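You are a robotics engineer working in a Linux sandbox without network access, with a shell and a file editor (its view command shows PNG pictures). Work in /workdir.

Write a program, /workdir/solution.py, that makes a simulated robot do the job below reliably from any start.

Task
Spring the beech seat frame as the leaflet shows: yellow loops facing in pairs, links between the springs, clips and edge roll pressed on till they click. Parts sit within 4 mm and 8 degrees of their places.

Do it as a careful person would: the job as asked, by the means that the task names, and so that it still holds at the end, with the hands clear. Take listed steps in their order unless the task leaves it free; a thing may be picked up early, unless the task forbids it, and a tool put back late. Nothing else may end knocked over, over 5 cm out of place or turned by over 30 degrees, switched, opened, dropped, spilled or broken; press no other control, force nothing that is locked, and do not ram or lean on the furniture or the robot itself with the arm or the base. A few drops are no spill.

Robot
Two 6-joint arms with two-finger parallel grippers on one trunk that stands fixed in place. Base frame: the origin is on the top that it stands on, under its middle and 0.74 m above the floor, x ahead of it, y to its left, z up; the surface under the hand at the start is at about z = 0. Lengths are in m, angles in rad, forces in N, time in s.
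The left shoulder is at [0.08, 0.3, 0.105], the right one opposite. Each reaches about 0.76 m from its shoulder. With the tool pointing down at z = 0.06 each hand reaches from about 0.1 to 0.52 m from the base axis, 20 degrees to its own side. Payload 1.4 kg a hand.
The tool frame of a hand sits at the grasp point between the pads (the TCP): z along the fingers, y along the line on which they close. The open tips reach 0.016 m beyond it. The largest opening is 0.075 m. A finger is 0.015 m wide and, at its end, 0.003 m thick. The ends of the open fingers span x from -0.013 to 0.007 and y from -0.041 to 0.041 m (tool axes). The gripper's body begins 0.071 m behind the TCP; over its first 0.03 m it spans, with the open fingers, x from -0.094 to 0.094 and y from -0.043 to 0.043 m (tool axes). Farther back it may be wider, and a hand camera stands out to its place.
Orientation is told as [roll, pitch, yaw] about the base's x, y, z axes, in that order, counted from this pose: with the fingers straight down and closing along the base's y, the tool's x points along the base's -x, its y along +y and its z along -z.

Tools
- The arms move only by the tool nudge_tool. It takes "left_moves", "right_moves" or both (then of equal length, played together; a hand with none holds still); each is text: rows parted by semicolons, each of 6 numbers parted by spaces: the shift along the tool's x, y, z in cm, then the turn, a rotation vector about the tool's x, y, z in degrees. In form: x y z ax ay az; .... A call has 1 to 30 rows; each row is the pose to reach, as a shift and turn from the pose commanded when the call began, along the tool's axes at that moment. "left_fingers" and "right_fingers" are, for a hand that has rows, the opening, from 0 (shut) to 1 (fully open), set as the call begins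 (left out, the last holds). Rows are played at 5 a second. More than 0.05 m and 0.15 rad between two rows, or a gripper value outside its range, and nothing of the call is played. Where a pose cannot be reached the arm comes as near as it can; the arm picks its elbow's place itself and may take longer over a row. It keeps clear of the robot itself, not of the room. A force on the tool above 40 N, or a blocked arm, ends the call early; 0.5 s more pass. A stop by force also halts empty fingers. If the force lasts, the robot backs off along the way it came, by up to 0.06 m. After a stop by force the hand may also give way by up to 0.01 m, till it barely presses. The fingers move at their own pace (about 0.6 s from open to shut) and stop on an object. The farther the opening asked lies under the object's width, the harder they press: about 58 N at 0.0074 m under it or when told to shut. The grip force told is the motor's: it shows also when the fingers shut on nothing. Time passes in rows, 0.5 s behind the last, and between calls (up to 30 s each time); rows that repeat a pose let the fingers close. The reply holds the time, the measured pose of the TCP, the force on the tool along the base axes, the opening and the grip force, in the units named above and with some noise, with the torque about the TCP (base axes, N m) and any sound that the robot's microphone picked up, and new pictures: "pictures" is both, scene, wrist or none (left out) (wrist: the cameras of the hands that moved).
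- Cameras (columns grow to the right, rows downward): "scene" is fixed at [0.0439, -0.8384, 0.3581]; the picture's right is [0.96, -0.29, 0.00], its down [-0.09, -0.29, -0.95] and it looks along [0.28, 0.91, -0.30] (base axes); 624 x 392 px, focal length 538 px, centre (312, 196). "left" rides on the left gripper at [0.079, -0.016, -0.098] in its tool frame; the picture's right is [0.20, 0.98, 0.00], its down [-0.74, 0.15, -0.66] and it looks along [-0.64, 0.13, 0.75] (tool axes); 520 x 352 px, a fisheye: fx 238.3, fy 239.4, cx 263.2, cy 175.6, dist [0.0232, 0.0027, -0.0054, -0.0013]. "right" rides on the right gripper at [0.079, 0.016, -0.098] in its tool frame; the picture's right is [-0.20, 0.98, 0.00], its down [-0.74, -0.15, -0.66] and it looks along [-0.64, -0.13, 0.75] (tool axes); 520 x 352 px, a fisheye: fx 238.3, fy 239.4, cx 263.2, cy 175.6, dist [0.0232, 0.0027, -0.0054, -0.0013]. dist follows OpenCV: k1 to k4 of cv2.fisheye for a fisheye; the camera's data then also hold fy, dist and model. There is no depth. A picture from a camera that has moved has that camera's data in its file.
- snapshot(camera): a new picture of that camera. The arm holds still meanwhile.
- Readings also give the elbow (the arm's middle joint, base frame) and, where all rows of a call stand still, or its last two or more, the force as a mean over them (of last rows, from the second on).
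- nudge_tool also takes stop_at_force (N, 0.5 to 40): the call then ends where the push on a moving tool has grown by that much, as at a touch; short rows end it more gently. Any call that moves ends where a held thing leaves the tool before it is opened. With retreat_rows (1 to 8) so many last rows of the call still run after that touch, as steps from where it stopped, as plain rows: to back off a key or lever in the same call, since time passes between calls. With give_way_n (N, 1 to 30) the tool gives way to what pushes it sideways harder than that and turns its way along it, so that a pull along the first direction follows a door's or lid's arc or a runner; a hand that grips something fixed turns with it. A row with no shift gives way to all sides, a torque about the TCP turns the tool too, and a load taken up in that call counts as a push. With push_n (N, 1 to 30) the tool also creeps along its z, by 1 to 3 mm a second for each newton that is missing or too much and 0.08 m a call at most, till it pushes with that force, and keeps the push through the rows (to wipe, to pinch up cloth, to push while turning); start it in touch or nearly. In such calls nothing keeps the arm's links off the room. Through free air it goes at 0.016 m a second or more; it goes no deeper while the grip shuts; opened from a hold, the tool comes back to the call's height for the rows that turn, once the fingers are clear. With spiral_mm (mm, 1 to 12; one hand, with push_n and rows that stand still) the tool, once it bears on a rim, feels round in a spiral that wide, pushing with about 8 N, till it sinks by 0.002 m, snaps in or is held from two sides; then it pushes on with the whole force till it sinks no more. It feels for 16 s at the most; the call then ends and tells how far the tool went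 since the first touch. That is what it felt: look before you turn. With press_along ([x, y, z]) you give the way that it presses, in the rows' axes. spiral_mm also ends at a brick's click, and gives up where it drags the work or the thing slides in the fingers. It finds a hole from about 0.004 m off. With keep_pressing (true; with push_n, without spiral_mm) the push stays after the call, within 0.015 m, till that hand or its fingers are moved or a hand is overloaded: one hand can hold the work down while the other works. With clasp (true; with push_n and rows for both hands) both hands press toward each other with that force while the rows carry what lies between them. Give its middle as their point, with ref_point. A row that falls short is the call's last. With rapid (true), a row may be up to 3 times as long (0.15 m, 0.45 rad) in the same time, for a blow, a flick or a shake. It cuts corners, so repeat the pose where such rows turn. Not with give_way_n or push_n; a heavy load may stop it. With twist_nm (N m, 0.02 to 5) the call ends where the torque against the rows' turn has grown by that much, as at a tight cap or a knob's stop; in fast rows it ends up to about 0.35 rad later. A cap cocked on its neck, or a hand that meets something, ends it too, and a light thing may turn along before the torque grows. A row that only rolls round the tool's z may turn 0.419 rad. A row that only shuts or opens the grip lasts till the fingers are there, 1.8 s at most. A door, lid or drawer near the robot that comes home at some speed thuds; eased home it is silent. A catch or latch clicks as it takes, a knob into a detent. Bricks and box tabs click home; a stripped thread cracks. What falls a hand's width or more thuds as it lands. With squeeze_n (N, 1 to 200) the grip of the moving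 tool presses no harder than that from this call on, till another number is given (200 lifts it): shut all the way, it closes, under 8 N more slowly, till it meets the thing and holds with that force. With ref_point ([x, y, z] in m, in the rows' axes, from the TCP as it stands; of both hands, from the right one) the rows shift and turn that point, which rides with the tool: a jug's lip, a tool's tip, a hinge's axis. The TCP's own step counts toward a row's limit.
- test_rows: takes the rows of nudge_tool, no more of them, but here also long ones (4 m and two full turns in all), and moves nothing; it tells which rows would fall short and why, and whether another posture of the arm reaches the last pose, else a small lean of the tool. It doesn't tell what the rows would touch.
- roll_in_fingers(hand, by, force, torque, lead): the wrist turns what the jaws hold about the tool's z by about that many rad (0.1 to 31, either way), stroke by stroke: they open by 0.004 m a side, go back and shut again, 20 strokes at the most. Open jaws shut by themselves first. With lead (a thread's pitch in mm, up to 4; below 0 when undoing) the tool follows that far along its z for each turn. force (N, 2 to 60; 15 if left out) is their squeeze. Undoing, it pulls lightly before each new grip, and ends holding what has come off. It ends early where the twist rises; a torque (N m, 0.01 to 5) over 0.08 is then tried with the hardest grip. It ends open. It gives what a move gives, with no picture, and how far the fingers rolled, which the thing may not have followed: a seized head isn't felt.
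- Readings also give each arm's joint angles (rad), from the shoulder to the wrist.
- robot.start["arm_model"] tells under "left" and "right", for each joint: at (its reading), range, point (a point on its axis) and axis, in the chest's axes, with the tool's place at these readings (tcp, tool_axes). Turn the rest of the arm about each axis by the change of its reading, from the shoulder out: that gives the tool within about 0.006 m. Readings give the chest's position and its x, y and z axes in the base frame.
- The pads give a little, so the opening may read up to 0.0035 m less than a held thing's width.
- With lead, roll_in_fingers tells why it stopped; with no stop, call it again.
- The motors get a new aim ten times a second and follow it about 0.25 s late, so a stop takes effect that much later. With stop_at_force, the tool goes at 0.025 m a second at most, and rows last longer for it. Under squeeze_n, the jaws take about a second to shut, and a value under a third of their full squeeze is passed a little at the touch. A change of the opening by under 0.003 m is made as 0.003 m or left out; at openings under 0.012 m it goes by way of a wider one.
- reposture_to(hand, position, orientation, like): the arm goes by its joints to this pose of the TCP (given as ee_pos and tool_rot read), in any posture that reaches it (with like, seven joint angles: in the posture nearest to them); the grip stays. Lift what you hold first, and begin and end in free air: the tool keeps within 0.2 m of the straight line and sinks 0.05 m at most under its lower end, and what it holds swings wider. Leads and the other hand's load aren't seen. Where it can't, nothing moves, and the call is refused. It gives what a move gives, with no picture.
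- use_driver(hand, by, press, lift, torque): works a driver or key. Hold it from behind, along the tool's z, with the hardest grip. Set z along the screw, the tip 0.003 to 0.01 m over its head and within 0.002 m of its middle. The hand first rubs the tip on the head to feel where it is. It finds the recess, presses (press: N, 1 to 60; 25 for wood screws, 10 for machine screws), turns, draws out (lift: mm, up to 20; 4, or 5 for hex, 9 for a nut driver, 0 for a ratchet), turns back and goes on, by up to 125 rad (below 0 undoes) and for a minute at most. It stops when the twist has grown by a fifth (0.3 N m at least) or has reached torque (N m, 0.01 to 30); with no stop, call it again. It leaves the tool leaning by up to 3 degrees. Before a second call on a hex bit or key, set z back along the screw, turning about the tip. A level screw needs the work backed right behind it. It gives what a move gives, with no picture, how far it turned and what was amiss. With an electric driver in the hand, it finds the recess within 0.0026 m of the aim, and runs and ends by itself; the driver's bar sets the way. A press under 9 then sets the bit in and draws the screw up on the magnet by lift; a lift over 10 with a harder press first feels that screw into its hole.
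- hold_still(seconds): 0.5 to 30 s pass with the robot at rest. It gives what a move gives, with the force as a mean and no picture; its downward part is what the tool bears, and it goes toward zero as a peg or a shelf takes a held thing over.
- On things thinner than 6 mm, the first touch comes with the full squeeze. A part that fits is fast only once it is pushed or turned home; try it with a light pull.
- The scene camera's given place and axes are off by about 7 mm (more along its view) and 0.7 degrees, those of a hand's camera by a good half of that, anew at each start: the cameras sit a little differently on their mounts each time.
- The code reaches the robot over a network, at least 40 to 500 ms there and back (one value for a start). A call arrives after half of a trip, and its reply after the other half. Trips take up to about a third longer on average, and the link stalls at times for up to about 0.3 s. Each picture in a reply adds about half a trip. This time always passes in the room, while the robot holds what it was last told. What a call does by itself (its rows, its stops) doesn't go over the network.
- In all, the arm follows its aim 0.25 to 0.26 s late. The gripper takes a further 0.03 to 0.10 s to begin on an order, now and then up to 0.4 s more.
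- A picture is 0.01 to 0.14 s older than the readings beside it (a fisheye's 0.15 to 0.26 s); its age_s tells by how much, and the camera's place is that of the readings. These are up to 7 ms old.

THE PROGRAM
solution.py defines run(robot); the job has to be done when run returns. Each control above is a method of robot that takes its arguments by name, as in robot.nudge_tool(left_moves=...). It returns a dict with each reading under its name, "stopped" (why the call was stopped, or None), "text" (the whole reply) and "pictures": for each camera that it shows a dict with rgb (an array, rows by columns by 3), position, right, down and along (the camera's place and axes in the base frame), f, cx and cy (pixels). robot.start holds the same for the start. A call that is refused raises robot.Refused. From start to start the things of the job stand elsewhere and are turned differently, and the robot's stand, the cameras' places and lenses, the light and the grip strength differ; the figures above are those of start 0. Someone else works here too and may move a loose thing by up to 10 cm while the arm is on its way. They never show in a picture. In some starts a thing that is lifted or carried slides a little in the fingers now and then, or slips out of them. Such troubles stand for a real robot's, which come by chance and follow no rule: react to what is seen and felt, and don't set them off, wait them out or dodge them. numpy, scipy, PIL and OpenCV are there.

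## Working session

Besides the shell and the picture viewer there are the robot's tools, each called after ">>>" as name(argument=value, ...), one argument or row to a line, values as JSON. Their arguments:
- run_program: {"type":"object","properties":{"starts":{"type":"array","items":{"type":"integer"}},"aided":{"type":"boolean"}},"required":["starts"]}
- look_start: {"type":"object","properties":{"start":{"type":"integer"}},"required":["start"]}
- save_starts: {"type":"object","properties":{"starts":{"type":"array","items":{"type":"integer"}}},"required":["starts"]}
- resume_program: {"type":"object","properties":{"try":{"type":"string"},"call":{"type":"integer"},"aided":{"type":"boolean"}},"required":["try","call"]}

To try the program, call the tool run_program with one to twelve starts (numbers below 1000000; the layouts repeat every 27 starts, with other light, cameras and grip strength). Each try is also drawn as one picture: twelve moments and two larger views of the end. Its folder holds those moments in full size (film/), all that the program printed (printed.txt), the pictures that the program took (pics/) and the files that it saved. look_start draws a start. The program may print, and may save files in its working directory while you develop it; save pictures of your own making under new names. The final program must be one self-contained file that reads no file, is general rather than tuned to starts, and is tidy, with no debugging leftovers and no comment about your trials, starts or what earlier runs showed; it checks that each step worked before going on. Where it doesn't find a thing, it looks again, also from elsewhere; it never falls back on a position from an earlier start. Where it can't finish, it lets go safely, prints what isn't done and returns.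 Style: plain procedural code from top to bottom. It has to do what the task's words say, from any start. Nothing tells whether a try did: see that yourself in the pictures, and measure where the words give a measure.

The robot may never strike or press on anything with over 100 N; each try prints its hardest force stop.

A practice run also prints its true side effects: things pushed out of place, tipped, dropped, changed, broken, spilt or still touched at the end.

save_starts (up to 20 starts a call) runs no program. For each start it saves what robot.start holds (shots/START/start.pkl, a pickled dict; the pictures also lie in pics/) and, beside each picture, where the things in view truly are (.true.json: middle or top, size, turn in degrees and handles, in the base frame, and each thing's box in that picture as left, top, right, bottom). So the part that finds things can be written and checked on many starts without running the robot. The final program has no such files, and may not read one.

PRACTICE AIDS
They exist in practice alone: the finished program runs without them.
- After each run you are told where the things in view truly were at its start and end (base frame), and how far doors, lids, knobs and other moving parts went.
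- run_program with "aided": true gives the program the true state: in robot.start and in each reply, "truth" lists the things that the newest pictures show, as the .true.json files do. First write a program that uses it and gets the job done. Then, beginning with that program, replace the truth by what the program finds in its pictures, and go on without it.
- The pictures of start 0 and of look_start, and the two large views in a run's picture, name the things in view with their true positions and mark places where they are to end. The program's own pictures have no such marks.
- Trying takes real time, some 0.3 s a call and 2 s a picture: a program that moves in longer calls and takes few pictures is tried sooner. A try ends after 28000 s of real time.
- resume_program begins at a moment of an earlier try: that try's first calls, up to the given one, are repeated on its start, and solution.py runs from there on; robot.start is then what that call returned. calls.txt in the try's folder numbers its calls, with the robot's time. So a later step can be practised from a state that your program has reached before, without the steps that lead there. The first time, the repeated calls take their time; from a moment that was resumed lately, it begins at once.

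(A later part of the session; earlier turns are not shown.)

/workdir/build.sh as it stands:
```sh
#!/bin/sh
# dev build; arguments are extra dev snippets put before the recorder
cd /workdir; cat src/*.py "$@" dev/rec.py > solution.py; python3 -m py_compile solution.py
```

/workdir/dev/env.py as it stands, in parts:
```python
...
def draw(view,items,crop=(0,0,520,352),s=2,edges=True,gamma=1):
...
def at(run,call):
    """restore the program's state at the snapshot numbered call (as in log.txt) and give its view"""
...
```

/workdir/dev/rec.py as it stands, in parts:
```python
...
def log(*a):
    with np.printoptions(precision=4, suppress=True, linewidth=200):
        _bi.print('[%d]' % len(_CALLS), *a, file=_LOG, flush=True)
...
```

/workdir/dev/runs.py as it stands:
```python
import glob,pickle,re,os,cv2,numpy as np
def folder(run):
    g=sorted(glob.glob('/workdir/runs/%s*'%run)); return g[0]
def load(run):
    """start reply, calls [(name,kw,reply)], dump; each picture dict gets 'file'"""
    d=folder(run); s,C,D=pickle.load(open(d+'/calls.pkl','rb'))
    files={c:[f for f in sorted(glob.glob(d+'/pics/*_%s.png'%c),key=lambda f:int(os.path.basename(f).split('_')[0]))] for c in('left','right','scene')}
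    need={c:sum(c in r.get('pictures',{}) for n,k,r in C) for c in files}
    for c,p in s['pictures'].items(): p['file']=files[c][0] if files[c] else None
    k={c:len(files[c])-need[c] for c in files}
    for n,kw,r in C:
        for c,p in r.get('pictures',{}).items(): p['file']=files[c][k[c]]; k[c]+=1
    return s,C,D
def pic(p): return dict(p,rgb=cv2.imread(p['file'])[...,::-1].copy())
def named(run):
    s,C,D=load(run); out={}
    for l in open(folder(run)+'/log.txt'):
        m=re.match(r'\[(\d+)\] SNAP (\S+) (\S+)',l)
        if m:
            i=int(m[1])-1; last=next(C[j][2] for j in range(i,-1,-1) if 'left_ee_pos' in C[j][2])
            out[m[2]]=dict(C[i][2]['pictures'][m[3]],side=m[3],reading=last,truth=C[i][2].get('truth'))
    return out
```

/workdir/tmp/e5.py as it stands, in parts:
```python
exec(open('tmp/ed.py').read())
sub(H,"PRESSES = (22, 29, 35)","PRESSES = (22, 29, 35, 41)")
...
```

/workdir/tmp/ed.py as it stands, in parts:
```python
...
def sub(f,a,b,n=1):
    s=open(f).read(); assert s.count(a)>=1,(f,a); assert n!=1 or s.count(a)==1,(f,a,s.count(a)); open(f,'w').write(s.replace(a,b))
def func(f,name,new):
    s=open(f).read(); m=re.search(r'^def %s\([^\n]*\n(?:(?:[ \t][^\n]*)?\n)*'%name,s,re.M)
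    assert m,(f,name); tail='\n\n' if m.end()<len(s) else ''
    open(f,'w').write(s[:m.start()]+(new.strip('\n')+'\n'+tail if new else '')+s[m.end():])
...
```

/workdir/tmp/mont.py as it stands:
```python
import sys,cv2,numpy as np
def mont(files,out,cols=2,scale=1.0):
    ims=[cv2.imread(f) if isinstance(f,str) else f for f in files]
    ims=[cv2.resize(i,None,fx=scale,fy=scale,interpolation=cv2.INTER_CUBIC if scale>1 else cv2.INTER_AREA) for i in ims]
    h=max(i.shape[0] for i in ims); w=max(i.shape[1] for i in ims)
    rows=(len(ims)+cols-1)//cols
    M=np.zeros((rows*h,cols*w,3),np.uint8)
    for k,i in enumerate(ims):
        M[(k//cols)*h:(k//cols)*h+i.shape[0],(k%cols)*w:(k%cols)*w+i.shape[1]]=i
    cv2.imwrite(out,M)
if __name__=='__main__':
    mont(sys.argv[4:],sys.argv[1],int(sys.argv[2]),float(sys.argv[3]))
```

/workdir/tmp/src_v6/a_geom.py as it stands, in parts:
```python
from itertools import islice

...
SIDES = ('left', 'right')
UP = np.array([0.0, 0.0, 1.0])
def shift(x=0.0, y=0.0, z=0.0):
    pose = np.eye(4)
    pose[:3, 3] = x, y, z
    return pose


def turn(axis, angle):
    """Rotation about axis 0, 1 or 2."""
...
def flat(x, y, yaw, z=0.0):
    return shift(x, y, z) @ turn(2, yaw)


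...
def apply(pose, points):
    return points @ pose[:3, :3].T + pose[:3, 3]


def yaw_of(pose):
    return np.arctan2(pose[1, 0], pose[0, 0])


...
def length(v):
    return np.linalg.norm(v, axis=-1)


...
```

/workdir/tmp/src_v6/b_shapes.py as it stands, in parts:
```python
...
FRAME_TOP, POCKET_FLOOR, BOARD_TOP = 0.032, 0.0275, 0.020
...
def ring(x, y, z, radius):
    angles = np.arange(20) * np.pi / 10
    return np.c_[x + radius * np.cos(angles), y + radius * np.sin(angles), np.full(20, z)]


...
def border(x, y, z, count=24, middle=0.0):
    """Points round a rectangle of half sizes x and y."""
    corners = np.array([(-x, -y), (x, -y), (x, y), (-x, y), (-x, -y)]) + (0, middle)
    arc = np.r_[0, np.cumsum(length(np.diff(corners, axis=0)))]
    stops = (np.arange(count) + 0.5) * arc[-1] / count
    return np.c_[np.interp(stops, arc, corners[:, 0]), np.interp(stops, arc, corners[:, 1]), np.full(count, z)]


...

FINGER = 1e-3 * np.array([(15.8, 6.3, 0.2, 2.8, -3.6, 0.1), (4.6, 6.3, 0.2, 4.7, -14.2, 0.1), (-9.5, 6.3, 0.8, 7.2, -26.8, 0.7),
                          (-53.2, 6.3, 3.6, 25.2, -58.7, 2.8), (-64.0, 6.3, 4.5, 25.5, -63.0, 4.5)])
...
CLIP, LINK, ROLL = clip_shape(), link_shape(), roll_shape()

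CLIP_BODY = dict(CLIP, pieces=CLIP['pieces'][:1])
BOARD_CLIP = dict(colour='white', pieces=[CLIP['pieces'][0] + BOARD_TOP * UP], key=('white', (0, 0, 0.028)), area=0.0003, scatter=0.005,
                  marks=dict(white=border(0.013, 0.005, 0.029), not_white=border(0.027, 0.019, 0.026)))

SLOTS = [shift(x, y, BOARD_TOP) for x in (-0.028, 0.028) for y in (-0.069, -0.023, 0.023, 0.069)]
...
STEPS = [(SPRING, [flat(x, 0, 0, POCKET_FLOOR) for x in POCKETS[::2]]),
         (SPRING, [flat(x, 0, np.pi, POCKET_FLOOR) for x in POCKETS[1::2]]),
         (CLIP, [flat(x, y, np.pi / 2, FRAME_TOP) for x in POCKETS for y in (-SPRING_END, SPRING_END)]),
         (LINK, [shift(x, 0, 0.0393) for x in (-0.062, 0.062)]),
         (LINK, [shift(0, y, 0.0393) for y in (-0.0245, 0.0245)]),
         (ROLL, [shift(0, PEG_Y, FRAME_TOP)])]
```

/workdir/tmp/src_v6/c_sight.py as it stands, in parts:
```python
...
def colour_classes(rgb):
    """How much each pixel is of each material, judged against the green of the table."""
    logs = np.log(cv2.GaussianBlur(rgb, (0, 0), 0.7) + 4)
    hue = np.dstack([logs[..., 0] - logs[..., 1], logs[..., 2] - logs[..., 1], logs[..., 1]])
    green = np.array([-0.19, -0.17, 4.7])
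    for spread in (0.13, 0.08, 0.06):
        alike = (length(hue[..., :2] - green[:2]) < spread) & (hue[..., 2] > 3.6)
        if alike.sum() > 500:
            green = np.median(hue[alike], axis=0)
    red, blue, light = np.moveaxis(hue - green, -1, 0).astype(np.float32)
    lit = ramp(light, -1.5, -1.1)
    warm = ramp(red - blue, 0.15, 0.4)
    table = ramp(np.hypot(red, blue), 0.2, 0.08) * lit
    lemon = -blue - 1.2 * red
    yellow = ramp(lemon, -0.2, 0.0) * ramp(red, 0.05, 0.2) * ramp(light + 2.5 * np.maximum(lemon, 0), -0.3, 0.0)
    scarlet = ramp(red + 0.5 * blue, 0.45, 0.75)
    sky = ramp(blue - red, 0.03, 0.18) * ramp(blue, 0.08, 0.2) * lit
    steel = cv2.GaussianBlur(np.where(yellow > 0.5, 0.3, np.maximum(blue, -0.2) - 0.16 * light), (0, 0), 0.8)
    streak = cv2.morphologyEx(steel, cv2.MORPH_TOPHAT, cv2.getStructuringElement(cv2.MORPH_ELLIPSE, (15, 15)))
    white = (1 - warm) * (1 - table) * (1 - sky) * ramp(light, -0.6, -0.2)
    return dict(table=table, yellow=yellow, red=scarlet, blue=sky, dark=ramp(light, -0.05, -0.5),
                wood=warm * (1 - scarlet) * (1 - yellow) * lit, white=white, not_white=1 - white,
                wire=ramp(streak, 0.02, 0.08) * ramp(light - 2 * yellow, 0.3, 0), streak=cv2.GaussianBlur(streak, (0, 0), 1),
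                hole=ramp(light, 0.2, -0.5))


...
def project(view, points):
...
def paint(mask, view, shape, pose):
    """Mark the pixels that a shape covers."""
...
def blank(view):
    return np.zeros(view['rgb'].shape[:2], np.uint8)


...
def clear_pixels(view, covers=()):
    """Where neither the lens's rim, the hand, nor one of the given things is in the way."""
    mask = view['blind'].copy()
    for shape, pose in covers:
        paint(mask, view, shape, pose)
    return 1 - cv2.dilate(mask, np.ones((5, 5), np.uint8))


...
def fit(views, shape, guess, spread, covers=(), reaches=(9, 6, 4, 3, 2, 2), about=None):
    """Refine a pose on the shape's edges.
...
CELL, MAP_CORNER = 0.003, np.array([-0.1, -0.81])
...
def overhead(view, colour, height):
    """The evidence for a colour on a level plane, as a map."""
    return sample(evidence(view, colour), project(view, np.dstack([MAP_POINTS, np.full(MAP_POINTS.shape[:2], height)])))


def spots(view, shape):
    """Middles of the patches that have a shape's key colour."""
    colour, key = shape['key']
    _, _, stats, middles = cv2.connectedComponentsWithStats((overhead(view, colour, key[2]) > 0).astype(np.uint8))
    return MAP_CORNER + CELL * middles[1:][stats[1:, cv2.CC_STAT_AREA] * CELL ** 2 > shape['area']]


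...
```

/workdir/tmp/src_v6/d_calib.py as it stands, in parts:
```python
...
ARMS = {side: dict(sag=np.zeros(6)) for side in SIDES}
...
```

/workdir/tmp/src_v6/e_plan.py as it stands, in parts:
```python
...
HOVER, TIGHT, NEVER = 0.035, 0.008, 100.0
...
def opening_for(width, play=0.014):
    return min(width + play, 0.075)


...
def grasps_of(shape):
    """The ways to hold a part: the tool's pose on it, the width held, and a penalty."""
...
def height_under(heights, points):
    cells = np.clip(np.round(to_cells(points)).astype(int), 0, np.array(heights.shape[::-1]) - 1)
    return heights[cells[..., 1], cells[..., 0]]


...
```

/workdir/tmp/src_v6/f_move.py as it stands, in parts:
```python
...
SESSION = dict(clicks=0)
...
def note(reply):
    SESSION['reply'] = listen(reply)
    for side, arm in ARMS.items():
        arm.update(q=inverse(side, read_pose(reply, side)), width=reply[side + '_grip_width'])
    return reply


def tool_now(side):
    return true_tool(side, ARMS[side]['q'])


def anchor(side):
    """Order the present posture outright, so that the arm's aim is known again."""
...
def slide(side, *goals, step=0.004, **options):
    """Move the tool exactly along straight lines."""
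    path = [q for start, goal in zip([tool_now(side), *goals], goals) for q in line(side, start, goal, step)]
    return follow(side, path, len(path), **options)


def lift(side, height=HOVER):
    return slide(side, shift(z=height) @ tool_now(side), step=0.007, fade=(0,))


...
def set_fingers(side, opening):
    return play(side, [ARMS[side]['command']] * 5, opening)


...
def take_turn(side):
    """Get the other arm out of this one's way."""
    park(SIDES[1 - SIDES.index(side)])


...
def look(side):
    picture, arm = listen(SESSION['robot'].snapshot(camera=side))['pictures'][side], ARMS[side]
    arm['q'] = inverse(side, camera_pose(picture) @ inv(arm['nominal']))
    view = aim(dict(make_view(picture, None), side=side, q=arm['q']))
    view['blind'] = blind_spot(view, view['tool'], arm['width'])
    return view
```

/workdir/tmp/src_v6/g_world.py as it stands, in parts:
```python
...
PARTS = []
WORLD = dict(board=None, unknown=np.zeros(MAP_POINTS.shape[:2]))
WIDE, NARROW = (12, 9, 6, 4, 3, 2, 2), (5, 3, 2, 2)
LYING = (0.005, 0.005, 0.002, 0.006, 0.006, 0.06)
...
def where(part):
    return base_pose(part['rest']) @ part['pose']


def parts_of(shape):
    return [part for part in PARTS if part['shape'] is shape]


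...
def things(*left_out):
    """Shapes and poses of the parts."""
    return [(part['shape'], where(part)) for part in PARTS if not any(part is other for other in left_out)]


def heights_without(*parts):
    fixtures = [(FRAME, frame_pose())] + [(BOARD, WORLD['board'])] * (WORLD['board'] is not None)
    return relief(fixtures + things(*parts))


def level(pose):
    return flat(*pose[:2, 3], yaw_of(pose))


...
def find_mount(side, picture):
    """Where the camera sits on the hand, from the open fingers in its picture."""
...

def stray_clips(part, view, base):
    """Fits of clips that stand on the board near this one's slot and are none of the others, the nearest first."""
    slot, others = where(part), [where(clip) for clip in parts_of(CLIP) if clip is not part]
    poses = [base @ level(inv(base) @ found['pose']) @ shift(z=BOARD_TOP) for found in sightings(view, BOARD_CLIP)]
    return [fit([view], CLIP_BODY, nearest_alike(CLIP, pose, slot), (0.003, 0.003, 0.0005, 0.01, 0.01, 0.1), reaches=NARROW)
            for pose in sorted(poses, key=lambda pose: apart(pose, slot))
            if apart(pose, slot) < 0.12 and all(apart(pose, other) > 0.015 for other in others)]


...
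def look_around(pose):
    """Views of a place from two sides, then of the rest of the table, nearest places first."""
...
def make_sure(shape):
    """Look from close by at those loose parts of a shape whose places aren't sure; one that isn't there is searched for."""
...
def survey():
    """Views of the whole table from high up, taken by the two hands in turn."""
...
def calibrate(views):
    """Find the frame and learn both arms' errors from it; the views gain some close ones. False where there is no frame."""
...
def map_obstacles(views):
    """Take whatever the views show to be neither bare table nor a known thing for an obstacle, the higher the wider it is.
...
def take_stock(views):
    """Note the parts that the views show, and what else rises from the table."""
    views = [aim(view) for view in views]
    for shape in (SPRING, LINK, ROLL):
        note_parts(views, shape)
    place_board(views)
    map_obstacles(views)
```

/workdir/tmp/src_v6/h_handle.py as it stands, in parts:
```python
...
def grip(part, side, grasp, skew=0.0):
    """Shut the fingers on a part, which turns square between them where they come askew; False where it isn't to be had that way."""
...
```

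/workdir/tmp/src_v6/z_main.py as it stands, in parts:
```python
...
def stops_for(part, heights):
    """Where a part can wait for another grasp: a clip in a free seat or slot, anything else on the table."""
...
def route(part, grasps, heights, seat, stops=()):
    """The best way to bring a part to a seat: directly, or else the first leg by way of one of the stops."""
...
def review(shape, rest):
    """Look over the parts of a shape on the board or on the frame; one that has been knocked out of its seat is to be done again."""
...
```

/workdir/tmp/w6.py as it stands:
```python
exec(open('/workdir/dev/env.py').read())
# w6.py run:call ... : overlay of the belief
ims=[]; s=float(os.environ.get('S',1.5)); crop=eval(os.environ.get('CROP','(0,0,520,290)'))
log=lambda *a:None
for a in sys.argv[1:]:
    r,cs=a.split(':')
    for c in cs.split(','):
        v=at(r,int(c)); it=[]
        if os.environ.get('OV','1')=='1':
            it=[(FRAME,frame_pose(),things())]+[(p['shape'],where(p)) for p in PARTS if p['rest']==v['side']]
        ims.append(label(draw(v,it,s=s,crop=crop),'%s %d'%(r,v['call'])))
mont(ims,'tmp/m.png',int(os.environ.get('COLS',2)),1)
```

```bash
cd /workdir && python3 - <<'E'
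import pickle,numpy as np
s,c,D=pickle.load(open('runs/029_start65/calls.pkl','rb'))
for k in (149,150,151): 
    n,kw,r=c[k]; print(n, r['time'], r['right_ee_pos'], r['right_grip_width'], r['right_grip_force'], r.get('heard'))
s,c,D=pickle.load(open('runs/025_start40/calls.pkl','rb'))
for k in (441,442,443,444): 
    n,kw,r=c[k]; print(n, r.get('time'), r.get('left_ee_pos'), r.get('left_grip_width'), r.get('left_grip_force'), r.get('heard'))
E
cat > dev/dropexp.py <<'E'


def run(robot):
    SESSION['robot'] = robot
    note(robot.start)
    for side in SIDES:
        find_mount(side, robot.start['pictures'][side])
        anchor(side)
    views = survey()
    map_obstacles(views)
    calibrate(views)
    take_stock(views)
    def drop(part, seat, up, aside):
        way = route(part, grasps_of(part['shape']), heights_without(part), seat, stops_for(part, heights_without(part)))
        side, grasp = way['side'], way['grasp']
        take_turn(side)
        rest, pose = part['rest'], part['pose']
        if way['cost'] < NEVER and grip(part, side, grasp):
            lift(side, up)
            if np.any(aside):
                slide(side, shift(*aside) @ tool_now(side), fade=(0,), step=0.01)
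            log('DROP', part['shape']['name'], up, aside, where(part)[:3, 3])
            set_fingers(side, opening_for(grasp['width']))
            part.update(rest=rest, pose=pose)
            lift(side)
            ARMS[side]['adrift'] = True
            look(side)
    review(CLIP, 'board')
    for part, up, aside in zip(parts_of(CLIP)[::1], (0.02, 0.035, 0.025, 0.08, 0.03, 0.02, 0.035, 0.06),
                               ((0, 0), (0, 0), (0.003, 0.002), (-0.02, 0.0), (0, 0.004), (0.005, 0), (0.002, -0.002), (0.06, 0))):
        drop(part, STEPS[2][1][2], up, aside)
    make_sure(LINK)
    for part, up in zip(parts_of(LINK), (0.02, 0.035, 0.07, 0.1)):
        drop(part, STEPS[3][1][0], up, (0, 0))
    for place in (WORLD['board'], where(parts_of(LINK)[0])):
        for view in islice(look_around(place), 2):
            pass
E
./build.sh dev/dropexp.py
```

```text
nudge_tool 367.2 [0.2469, -0.4254, 0.0344] 0.015 51.7 None
nudge_tool 369.2 [0.2484, -0.4271, 0.0681] 0.0 40.3 None
nudge_tool 370.4 [0.2507, -0.428, 0.111] 0.0 40.4 None
nudge_tool 1110.8 [0.3351, -0.0788, 0.0234] 0.0248 51.3 None
nudge_tool 1112.5 [0.3352, -0.0776, 0.0559] 0.0248 51.4 None
nudge_tool 1114.5 [0.3375, -0.0796, 0.1213] 0.0 38.9 None
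nudge_tool 1116.5 [0.3376, -0.0795, 0.1214] 0.034 0.0 None
```

>>> run_program(
  starts=[0,1,3,8],
)

```text
start 0: the program ran to its end; ended at 373 s after 171 calls; force stops 0; side effects: none; picture: runs/030_start0/film.png
truly, at the start (base frame, m): beech seat frame middle [0.32, 0.131, 0.022], turned 102.0 degrees; zigzag spring middle [0.255, 0.474, 0.01], turned -8.0 degrees; zigzag spring middle [0.339, 0.472, 0.01], turned 0.0 degrees; zigzag spring middle [0.431, 0.491, 0.01], turned -179.0 degrees; zigzag spring middle [0.503, 0.458, 0.01], turned -2.0 degrees; spring link middle [0.356, -0.218, 0.01], turned -91.0 degrees; spring link middle [0.413, -0.17, 0.01], turned -102.0 degrees; spring link middle [0.471, -0.177, 0.01], turned -76.0 degrees; spring link middle [0.548, -0.21, 0.01], turned 174.0 degrees; spring clip middle [0.242, -0.203, 0.019], turned -91.0 degrees; spring clip middle [0.241, -0.249, 0.019], turned -91.0 degrees; spring clip middle [0.24, -0.295, 0.019], turned -91.0 degrees; spring clip middle [0.24, -0.341, 0.019], turned -91.0 degrees; spring clip middle [0.298, -0.204, 0.019], turned -91.0 degrees; spring clip middle [0.297, -0.25, 0.019], turned -91.0 degrees; spring clip middle [0.296, -0.296, 0.019], turned -91.0 degrees
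truly, at the end (base frame, m): beech seat frame middle [0.32, 0.131, 0.022], turned 102.0 degrees; zigzag spring middle [0.255, 0.474, 0.01], turned -8.0 degrees; zigzag spring middle [0.339, 0.472, 0.01], turned 0.0 degrees; zigzag spring middle [0.431, 0.491, 0.01], turned -179.0 degrees; zigzag spring middle [0.503, 0.458, 0.01], turned -2.0 degrees; spring link middle [0.356, -0.219, 0.01], turned -91.0 degrees; spring link middle [0.414, -0.169, 0.01], turned -102.0 degrees; spring link middle [0.569, -0.15, 0.01], turned -77.0 degrees; spring link middle [0.563, -0.208, 0.01], turned 173.0 degrees; spring clip middle [0.222, -0.204, 0.019], turned -88.0 degrees; spring clip middle [0.243, -0.267, 0.028], turned -87.0 degrees; spring clip middle [0.245, -0.296, 0.033], turned -91.0 degrees; spring clip middle [0.239, -0.342, 0.019], turned -92.0 degrees; spring clip middle [0.298, -0.205, 0.019], turned -91.0 degrees; spring clip middle [0.3, -0.252, 0.033], turned -92.0 degrees; spring clip middle [0.296, -0.297, 0.019], turned -91.0 degrees

start 1: the program ran to its end; ended at 434 s after 181 calls; force stops 0; side effects: none; picture: runs/030_start1/film.png
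truly, at the start (base frame, m): beech seat frame middle [0.319, 0.194, 0.022], turned 0.0 degrees; zigzag spring middle [0.142, 0.558, 0.01], turned -28.0 degrees; zigzag spring middle [0.318, 0.569, 0.01], turned -30.0 degrees; zigzag spring middle [0.435, 0.607, 0.01], turned 0.0 degrees; zigzag spring middle [0.557, 0.591, 0.01], turned -5.0 degrees; spring link middle [0.427, -0.071, 0.01], turned 103.0 degrees; spring link middle [0.443, -0.211, 0.01], turned -123.0 degrees; spring link middle [0.566, -0.114, 0.01], turned 27.0 degrees; spring link middle [0.489, -0.097, 0.01], turned -86.0 degrees; spring clip middle [0.209, -0.061, 0.019], turned -79.0 degrees; spring clip middle [0.218, -0.106, 0.019], turned -79.0 degrees; spring clip middle [0.227, -0.151, 0.019], turned -79.0 degrees; spring clip middle [0.236, -0.196, 0.019], turned -79.0 degrees; spring clip middle [0.264, -0.05, 0.019], turned -79.0 degrees; spring clip middle [0.273, -0.095, 0.019], turned -79.0 degrees; spring clip middle [0.282, -0.14, 0.019], turned -79.0 degrees
truly, at the end (base frame, m): beech seat frame middle [0.319, 0.194, 0.022], turned 0.0 degrees; zigzag spring middle [0.142, 0.558, 0.01], turned -28.0 degrees; zigzag spring middle [0.318, 0.569, 0.01], turned -30.0 degrees; zigzag spring middle [0.435, 0.607, 0.01], turned 0.0 degrees; zigzag spring middle [0.557, 0.591, 0.01], turned -5.0 degrees; spring link middle [0.427, -0.071, 0.01], turned 103.0 degrees; spring link middle [0.444, -0.211, 0.01], turned -123.0 degrees; spring link middle [0.567, -0.114, 0.01], turned 27.0 degrees; spring link middle [0.498, -0.092, 0.01], turned -85.0 degrees; spring clip middle [0.167, -0.072, 0.014], turned -171.0 degrees; spring clip middle [0.218, -0.107, 0.019], turned -79.0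 degrees; spring clip middle [0.226, -0.152, 0.019], turned -75.0 degrees; spring clip middle [0.237, -0.197, 0.019], turned -77.0 degrees; spring clip middle [0.264, -0.05, 0.019], turned -79.0 degrees; spring clip middle [0.263, -0.126, 0.028], turned 137.0 degrees; spring clip middle [0.285, -0.141, 0.033], turned -77.0 degrees

start 3: the program ran to its end; ended at 368 s after 177 calls; force stops 0; side effects: none; picture: runs/030_start3/film.png
truly, at the start (base frame, m): beech seat frame middle [0.345, 0.027, 0.022], turned -91.0 degrees; zigzag spring middle [0.153, 0.339, 0.01], turned 0.0 degrees; zigzag spring middle [0.299, 0.374, 0.01], turned 12.0 degrees; zigzag spring middle [0.397, 0.348, 0.01], turned -5.0 degrees; zigzag spring middle [0.498, 0.416, 0.01], turned 8.0 degrees; spring link middle [0.367, -0.301, 0.01], turned 156.0 degrees; spring link middle [0.555, -0.373, 0.01], turned -88.0 degrees; spring link middle [0.596, -0.237, 0.01], turned -85.0 degrees; spring link middle [0.493, -0.283, 0.01], turned -68.0 degrees; spring clip middle [0.208, -0.269, 0.019], turned -111.0 degrees; spring clip middle [0.192, -0.312, 0.019], turned -111.0 degrees; spring clip middle [0.176, -0.355, 0.019], turned -111.0 degrees; spring clip middle [0.159, -0.398, 0.019], turned -111.0 degrees; spring clip middle [0.261, -0.289, 0.019], turned -111.0 degrees; spring clip middle [0.244, -0.332, 0.019], turned -111.0 degrees; spring clip middle [0.228, -0.375, 0.019], turned -111.0 degrees
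truly, at the end (base frame, m): beech seat frame middle [0.345, 0.027, 0.022], turned -91.0 degrees; zigzag spring middle [0.153, 0.339, 0.01], turned 0.0 degrees; zigzag spring middle [0.299, 0.374, 0.01], turned 12.0 degrees; zigzag spring middle [0.397, 0.348, 0.01], turned -5.0 degrees; zigzag spring middle [0.498, 0.416, 0.01], turned 8.0 degrees; spring link middle [0.368, -0.302, 0.01], turned 156.0 degrees; spring link middle [0.617, -0.379, 0.009], turned -91.0 degrees; spring link middle [0.584, -0.239, 0.01], turned -85.0 degrees; spring link middle [0.495, -0.284, 0.01], turned -69.0 degrees; spring clip middle [0.209, -0.27, 0.019], turned -113.0 degrees; spring clip middle [0.2, -0.314, 0.033], turned -110.0 degrees; spring clip middle [0.182, -0.36, 0.033], turned -110.0 degrees; spring clip middle [0.303, -0.389, 0.008], turned 60.0 degrees; spring clip middle [0.261, -0.289, 0.019], turned -110.0 degrees; spring clip middle [0.245, -0.332, 0.019], turned -110.0 degrees; spring clip middle [0.225, -0.395, 0.028], turned -109.0 degrees

start 8: the program ran to its end; ended at 347 s after 164 calls; force stops 0; side effects: wsprung clip2 is still touched; picture: runs/030_start8/film.png
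truly, at the start (base frame, m): beech seat frame middle [0.308, 0.037, 0.022], turned -84.0 degrees; zigzag spring middle [0.238, 0.393, 0.01], turned 15.0 degrees; zigzag spring middle [0.344, 0.386, 0.01], turned 3.0 degrees; zigzag spring middle [0.419, 0.365, 0.01], turned 0.0 degrees; zigzag spring middle [0.523, 0.351, 0.01], turned -7.0 degrees; spring link middle [0.446, -0.305, 0.01], turned -97.0 degrees; spring link middle [0.375, -0.411, 0.01], turned 108.0 degrees; spring link middle [0.397, -0.289, 0.01], turned -112.0 degrees; spring link middle [0.519, -0.388, 0.01], turned -77.0 degrees; spring clip middle [0.213, -0.276, 0.019], turned -116.0 degrees; spring clip middle [0.193, -0.317, 0.019], turned -116.0 degrees; spring clip middle [0.172, -0.358, 0.019], turned -116.0 degrees; spring clip middle [0.152, -0.4, 0.019], turned -116.0 degrees; spring clip middle [0.263, -0.301, 0.019], turned -116.0 degrees; spring clip middle [0.243, -0.342, 0.019], turned -116.0 degrees; spring clip middle [0.223, -0.383, 0.019], turned -116.0 degrees
truly, at the end (base frame, m): beech seat frame middle [0.308, 0.037, 0.022], turned -84.0 degrees; zigzag spring middle [0.238, 0.393, 0.01], turned 15.0 degrees; zigzag spring middle [0.344, 0.386, 0.01], turned 3.0 degrees; zigzag spring middle [0.419, 0.365, 0.01], turned 0.0 degrees; zigzag spring middle [0.523, 0.351, 0.01], turned -7.0 degrees; spring link middle [0.484, -0.311, 0.01], turned -97.0 degrees; spring link middle [0.375, -0.412, 0.01], turned 108.0 degrees; spring link middle [0.394, -0.289, 0.01], turned -112.0 degrees; spring link middle [0.518, -0.387, 0.01], turned -77.0 degrees; spring clip middle [0.196, -0.29, 0.028], turned -107.0 degrees; spring clip middle [0.193, -0.317, 0.019], turned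 -116.0 degrees; spring clip middle [0.111, -0.334, 0.015], turned 42.0 degrees; spring clip middle [0.152, -0.4, 0.019], turned -116.0 degrees; spring clip middle [0.262, -0.301, 0.019], turned -116.0 degrees; spring clip middle [0.241, -0.342, 0.019], turned -116.0 degrees; spring clip middle [0.237, -0.395, 0.028], turned 86.0 degrees
```

```bash
cd /workdir
for s in 0 1 3 8; do ls runs/030_start$s/pics/*.png | tail -4 | xargs -n1 basename | tr '\n' ' '; python3 - <<E
import pickle
s,c,D=pickle.load(open('runs/030_start$s/calls.pkl','rb')); print([v[0] for v in D['views']][-4:])
E
done; grep -h -E "DROP|heard" runs/030_start0/log.txt | cut -c1-120
```

```text
199_right.png 201_right.png 203_right.png 206_right.png [165, 167, 169, 171]
212_right.png 214_right.png 216_right.png 219_right.png [175, 177, 179, 181]
205_right.png 207_right.png 210_right.png 212_right.png [171, 173, 175, 177]
191_right.png 193_right.png 196_right.png 198_right.png [158, 160, 162, 164]
[43] DROP clip 0.02 (0, 0) [ 0.2626 -0.3362  0.0378]
[53] DROP clip 0.035 (0, 0) [ 0.2636 -0.2886  0.0547]
[66] DROP clip 0.025 (0.003, 0.002) [ 0.2568 -0.2409  0.0463]
[77] DROP clip 0.08 (-0.02, 0.0) [ 0.2344 -0.1953  0.1007]
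[89] DROP clip 0.03 (0, 0.004) [ 0.3205 -0.3317  0.0497]
[104] DROP clip 0.035 (0.002, -0.002) [ 0.3203 -0.2425  0.0531]
[127] DROP link 0.02 (0, 0) [ 0.3729 -0.2039  0.0145]
[137] DROP link 0.035 (0, 0) [ 0.4295 -0.1549  0.0307]
[147] DROP link 0.07 (0, 0) [ 0.5589 -0.1936  0.0555]
[158] DROP link 0.1 (0, 0) [ 0.5475 -0.1415  0.1074]
[159] TEXT ['heard: thud'] None
```

```bash
cd /workdir && S=1.25 OV=0 COLS=2 CROP='(0,0,520,250)' python3 tmp/w6.py 030_start0:165,167 030_start1:175,177 030_start3:171,173 030_start8:158,160
```

```text
(no output)
```

View /workdir/tmp/m.png

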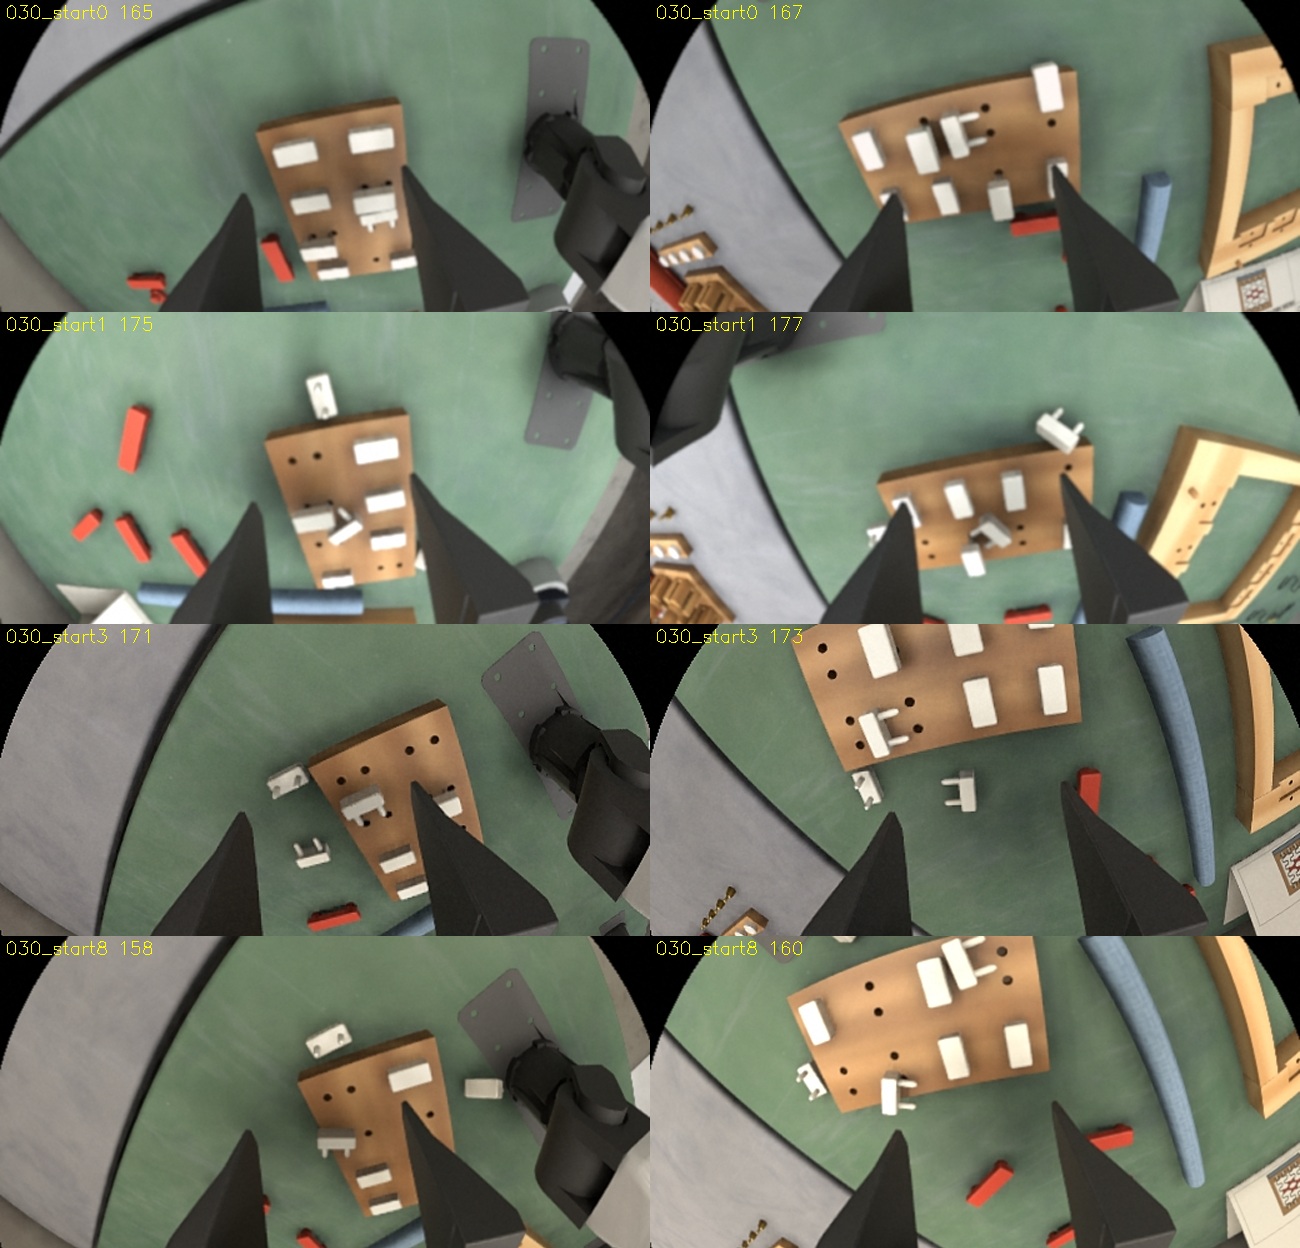

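```bash
cd /workdir && cat tmp/ed.py && cat > tmp/e1.py <<'E'
exec(open('tmp/ed.py').read())
# shapes
sub(B, """CLIP_BODY = dict(CLIP, pieces=CLIP['pieces'][:1])
BOARD_CLIP = dict(colour='white', pieces=[CLIP['pieces'][0] + BOARD_TOP * UP], key=('white', (0, 0, 0.028)), area=0.0003, scatter=0.005,
                  marks=dict(white=border(0.013, 0.005, 0.029), not_white=border(0.027, 0.019, 0.026)))
""", """CLIP_BODY = dict(CLIP, pieces=CLIP['pieces'][:1])
CLIP['lies'] = [tumbled(CLIP, quarters) for quarters in range(3)] + [tumbled(CLIP, 0, 0.014)]
LINK['lies'] = [tumbled(LINK, quarters) for quarters in range(3)]
""")
sub(B, """FINGER = 1e-3 *""", '''def tumbled(shape, quarters, sunk=0.0):
    """What shows of a clip or link that has rolled about its length and rests on a level top; 'lie' is its pose there."""
    pieces = [apply(turn(0, quarters * np.pi / 2), corners) for corners in shape['pieces']]
    offset = np.array([0, -pieces[0][:, 1].mean(), -np.concatenate(pieces)[:, 2].min() - sunk])
    return dict(colour=shape['colour'], pieces=[np.maximum(corners + offset, (-1, -1, 0)) for corners in pieces],
                lie=shift(*offset) @ turn(0, quarters * np.pi / 2), middle=pieces[0][:, 2].mean() + offset[2])


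FINGER = 1e-3 *''')
sub(C, "white=white, not_white=1 - white,", "white=white,")
sub(C, '''def spots(view, shape):
    """Middles of the patches that have a shape's key colour."""
    colour, key = shape['key']
    _, _, stats, middles = cv2.connectedComponentsWithStats((overhead(view, colour, key[2]) > 0).astype(np.uint8))
    return MAP_CORNER + CELL * middles[1:][stats[1:, cv2.CC_STAT_AREA] * CELL ** 2 > shape['area']]
''', '''def patches(view, colour, height, area):
    """Middles of the patches of a colour on a level plane that are larger than an area."""
    _, _, stats, middles = cv2.connectedComponentsWithStats((overhead(view, colour, height) > 0).astype(np.uint8))
    return MAP_CORNER + CELL * middles[1:][stats[1:, cv2.CC_STAT_AREA] * CELL ** 2 > area]


def spots(view, shape):
    return patches(view, shape['key'][0], shape['key'][1][2], shape['area'])


def overlap(view, shape, pose):
    """How well a shape's silhouette and the patch of its colour there cover each other, up to 1."""
    own = paint(blank(view), view, shape, pose)
    near = cv2.dilate(own, np.ones((13, 13), np.uint8)) > view['blind']
    shown = view['colours'][shape['colour']][near]
    return np.minimum(shown, own[near]).sum() / (np.maximum(shown, own[near]).sum() + 20)
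''')
func(G, 'stray_clips', '''def fallen_poses(views, shape):
    """For patches of a shape's colour that are no known part, each way it might lie there: its score and pose, the best first."""
    views = [dict(view, blind=1 - clear_pixels(view, [thing for thing in things() if thing[0] is shape])) for view in views]
    ground, finds = heights_without(*PARTS), []
    for view, lying, top in product(views, shape['lies'], (0, BOARD_TOP, FRAME_TOP)):
        for spot in patches(view, shape['colour'], top + lying['middle'], 0.0002):
            if length(spot - view['camera'][:2, 3]) < 0.3 and np.abs(height_under(ground, ring(*spot, 0, 0.006)) - top).min() < 0.001:
                pose = max((flat(*spot, yaw, top) for yaw in np.arange(24) * np.pi / 12), key=lambda pose: overlap(view, lying, pose))
                fits = [fit([other], lying, pose, (*LYING[:5], 0.15), reaches=WIDE[2:]) for other in views]
                scores = [overlap(other, lying, found['pose']) + found['share'] for other, found in zip(views, fits)]
                finds.append((np.mean(scores) / 2, shift(z=top) @ level(fits[np.argmax(scores)]['pose']) @ lying['lie']))
    return sorted(finds, key=lambda find: -find[0])
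''')
sub(A, "from itertools import islice", "from itertools import islice, product")
E
python3 tmp/e1.py && cat > tmp/f1.py <<'E'
exec(open('/workdir/dev/env.py').read())
log=lambda *a:None
def kind(p):
    return ('up' if p[2,2]>.7 else 'down' if p[2,2]<-.7 else 'side')+' z%.0f'%(p[2,3]*1e3)
for r,cs,S in (('030_start0',(165,167),CLIP),('030_start1',(175,177),CLIP),('030_start3',(171,173),CLIP),('030_start8',(158,160),CLIP),('030_start3',(175,177),LINK),('030_start0',(169,171),LINK)):
    vs=[at(r,c) for c in cs]; PARTS[:]=[p for p in PARTS if p['shape'] is not S]
    t=time.time(); F=fallen_poses(vs,S); print(r,len(F),'%.1fs'%(time.time()-t)); done=[]
    for s,p in F:
        c=apply(p,S['pieces'][0].mean(0))
        if all(length(c[:2]-d)>0.02 for d in done) and s>0.4:
            done.append(c[:2]); seen=[kind(p)]; o=[]
            for s2,p2 in F:
                if length(apply(p2,S['pieces'][0].mean(0))[:2]-c[:2])<0.02 and (kind(p2) not in seen): seen.append(kind(p2)); o.append('%s %.2f'%(kind(p2),s2))
            print('  ',(c*1e3).round(0),'yaw %.0f'%np.degrees(yaw_of(p)),kind(p),'%.2f'%s,'|',', '.join(o[:3]))
E
python3 tmp/f1.py
```

```text
import re
def sub(f,a,b,n=1):
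    s=open(f).read(); assert s.count(a)>=1,(f,a); assert n!=1 or s.count(a)==1,(f,a,s.count(a)); open(f,'w').write(s.replace(a,b))
def func(f,name,new):
    s=open(f).read(); m=re.search(r'^def %s\([^\n]*\n(?:(?:[ \t][^\n]*)?\n)*'%name,s,re.M)
    assert m,(f,name); tail='\n\n' if m.end()<len(s) else ''
    open(f,'w').write(s[:m.start()]+(new.strip('\n')+'\n'+tail if new else '')+s[m.end():])
A,B,C,D,E,F,G,H,Z=['/workdir/src/%s.py'%n for n in 'a_geom b_shapes c_sight d_calib e_plan f_move g_world h_handle z_main'.split()]
030_start0 65 2.8s
   [ 257. -335.   26.] yaw -1 up z20 0.88 | down z32 0.82, side z28 0.61, up z34 0.46
   [ 238. -196.   26.] yaw 4 up z20 0.77 | down z32 0.69, up z34 0.54, side z28 0.53
   [ 260. -266.   28.] yaw 4 side z28 0.76 | up z20 0.57, down z32 0.57, up z34 0.47
   [ 263. -289.   40.] yaw -1 up z34 0.75 | down z32 0.41, up z20 0.40, side z28 0.31
   [ 317. -243.   40.] yaw -0 up z34 0.73 | down z32 0.43, up z20 0.39, side z28 0.37
   [ 314. -335.   26.] yaw 0 up z20 0.70 | down z32 0.63, up z34 0.41, side z28 0.40
   [ 314. -288.   26.] yaw -1 up z20 0.63 | down z32 0.55, side z28 0.50, up z34 0.40
   [ 314. -192.   26.] yaw 16 up z20 0.56 | side z28 0.39, down z32 0.34
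030_start1 60 2.5s
   [ 221. -103.   26.] yaw 11 up z20 0.79 | down z32 0.68, up z34 0.59, side z28 0.51
   [ 280. -225.    6.] yaw 105 down z12 0.79 | up z0 0.78, up z14 0.52, side z8 0.48
   [ 230. -148.   26.] yaw 15 up z20 0.76 | down z32 0.67, side z28 0.55, up z34 0.47
   [ 289. -137.   40.] yaw 11 up z34 0.74 | up z20 0.44, down z32 0.41, side z28 0.29
   [ 240. -192.   26.] yaw 13 up z20 0.72 | down z32 0.69, side z28 0.51, up z34 0.40
   [172. -73.  20.] yaw 58 up z14 0.71 | side z8 0.52, down z12 0.47, up z0 0.42
   [ 265. -115.   26.] yaw 42 up z20 0.58 | down z32 0.48, side z28 0.43, up z34 0.41
030_start3 56 2.4s
   [ 210. -405.   28.] yaw -20 side z28 0.87 | up z20 0.68, down z32 0.66, up z34 0.50
   [ 242. -452.    6.] yaw 158 down z12 0.87 | up z0 0.86, up z14 0.59, side z8 0.55
   [ 295. -388.    8.] yaw 150 side z8 0.86 | up z0 0.69, down z12 0.59, up z14 0.57
   [ 169. -362.   40.] yaw 159 up z34 0.85 | up z20 0.40, down z32 0.40, side z28 0.39
   [ 234. -336.   26.] yaw 158 up z20 0.70 | down z32 0.68, up z34 0.51, side z28 0.46
   [ 252. -291.   26.] yaw 158 up z20 0.69 | down z32 0.62, side z28 0.53, up z34 0.48
   [ 189. -318.   26.] yaw 161 down z32 0.44 | up z20 0.44, up z34 0.31, side z28 0.27
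030_start8 58 2.5s
   [ 156. -399.   26.] yaw 154 up z20 0.84 | down z32 0.76, side z28 0.59, up z34 0.34
   [ 183. -457.    6.] yaw 159 up z0 0.74 | down z12 0.73, up z14 0.58, side z8 0.58
   [ 268. -301.   26.] yaw 154 up z20 0.74 | down z32 0.62, up z34 0.55, side z28 0.50
   [ 250. -344.   26.] yaw 155 up z20 0.66 | down z32 0.61, up z34 0.47, side z28 0.47
   [ 238. -400.   28.] yaw -48 side z28 0.61 | up z20 0.50, down z32 0.50, up z34 0.48
   [ 117. -338.   20.] yaw 139 up z14 0.59 | up z0 0.39, down z12 0.34, side z8 0.34
030_start3 12 0.7s
   [ 356. -304.   14.] yaw 155 up z0 0.94 | down z19 0.82, side z9 0.71
   [ 494. -305.    9.] yaw -73 side z9 0.55 | down z19 0.47, up z0 0.47
   [ 481. -272.    9.] yaw -64 side z9 0.53 | down z19 0.47, up z0 0.44
030_start0 14 0.8s
   [ 372. -208.   14.] yaw 90 up z0 0.94 | down z19 0.79, side z9 0.73
   [ 429. -157.   14.] yaw 80 up z0 0.91 | down z19 0.76, side z9 0.76
   [ 578. -193.   14.] yaw 173 up z0 0.49 | side z9 0.36
```

```bash
cd /workdir && python3 - <<'E'
exec(open('tmp/ed.py').read())
sub(B, "middle=pieces[0][:, 2].mean() + offset[2])", "middle=pieces[0][:, 2].mean() + offset[2], sunk=sunk)")
sub(G, """        for spot in patches(view, shape['colour'], top + lying['middle'], 0.0002):
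""", """        for spot in patches(view, shape['colour'], top + lying['middle'], 0.0002) if top >= lying['sunk'] else ():
""")
E
cat > tmp/f2.py <<'E'
exec(open('/workdir/dev/env.py').read())
log=lambda *a:None
ims=[]
for r,cs,S,pt in (('030_start1',(175,177),CLIP,(.172,-.073,.01)),('030_start1',(175,177),CLIP,(.265,-.118,.03)),('030_start8',(158,160),CLIP,(.238,-.4,.03)),('030_start3',(175,177),LINK,(.49,-.29,.01))):
    vs=[at(r,c) for c in cs]; PARTS[:]=[p for p in PARTS if p['shape'] is not S]
    F=[f for f in fallen_poses(vs,S) if length(f[1][:2,3]-pt[:2])<0.025]
    for v in vs:
        u,w=np.clip(project(v,np.array(pt)).astype(int),40,(480,312))
        ims.append(draw(v,[(S,F[0][1])],s=4,crop=(u-40,w-40,u+40,w+40)))
mont(ims,'tmp/m.png',4,1)
E
python3 tmp/f2.py; grep -h -E "OTHERS|relocate.*\[-?[0-9]{2}" runs/025_start26/log.txt runs/028_start53/log.txt | head -5; python3 -c "
import json,glob
for f in glob.glob('shots/26/**/*right*.true.json',recursive=True):
    d=json.load(open(f)); d=d if isinstance(d,list) else d.get('things',d)
    for t in d:
        if 'clip' in str(t): print(str(t)[:130])
"
```

```text
[130] OTHERS 0.16 [(np.float64(0.95), np.int64(35))]
[130] OTHERS 0.0 []
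[130] OTHERS 0.11 [(np.float64(0.89), np.int64(33))]
{'name': 'spring clip', 'centre': [0.165, -0.273, 0.019], 'size': [0.016, 0.032, 0.026], 'yaw': -69.0, 'tilt': 0, 'foot_top_z': [0
{'name': 'spring clip', 'centre': [0.182, -0.316, 0.019], 'size': [0.016, 0.032, 0.026], 'yaw': -69.0, 'tilt': 0, 'foot_top_z': [0
{'name': 'spring clip', 'centre': [0.198, -0.359, 0.019], 'size': [0.016, 0.032, 0.026], 'yaw': -69.0, 'tilt': 0, 'foot_top_z': [0
{'name': 'spring clip', 'centre': [0.215, -0.402, 0.019], 'size': [0.016, 0.032, 0.026], 'yaw': -69.0, 'tilt': 0, 'foot_top_z': [0
{'name': 'spring clip', 'centre': [0.217, -0.253, 0.019], 'size': [0.016, 0.032, 0.026], 'yaw': -69.0, 'tilt': 0, 'foot_top_z': [0
{'name': 'spring clip', 'centre': [0.252, -0.286, 0.019], 'size': [0.016, 0.032, 0.026], 'yaw': -50.0, 'tilt': 0, 'foot_top_z': [0
{'name': 'spring clip', 'centre': [0.251, -0.338, 0.019], 'size': [0.016, 0.032, 0.026], 'yaw': -69.0, 'tilt': 0, 'foot_top_z': [0
```

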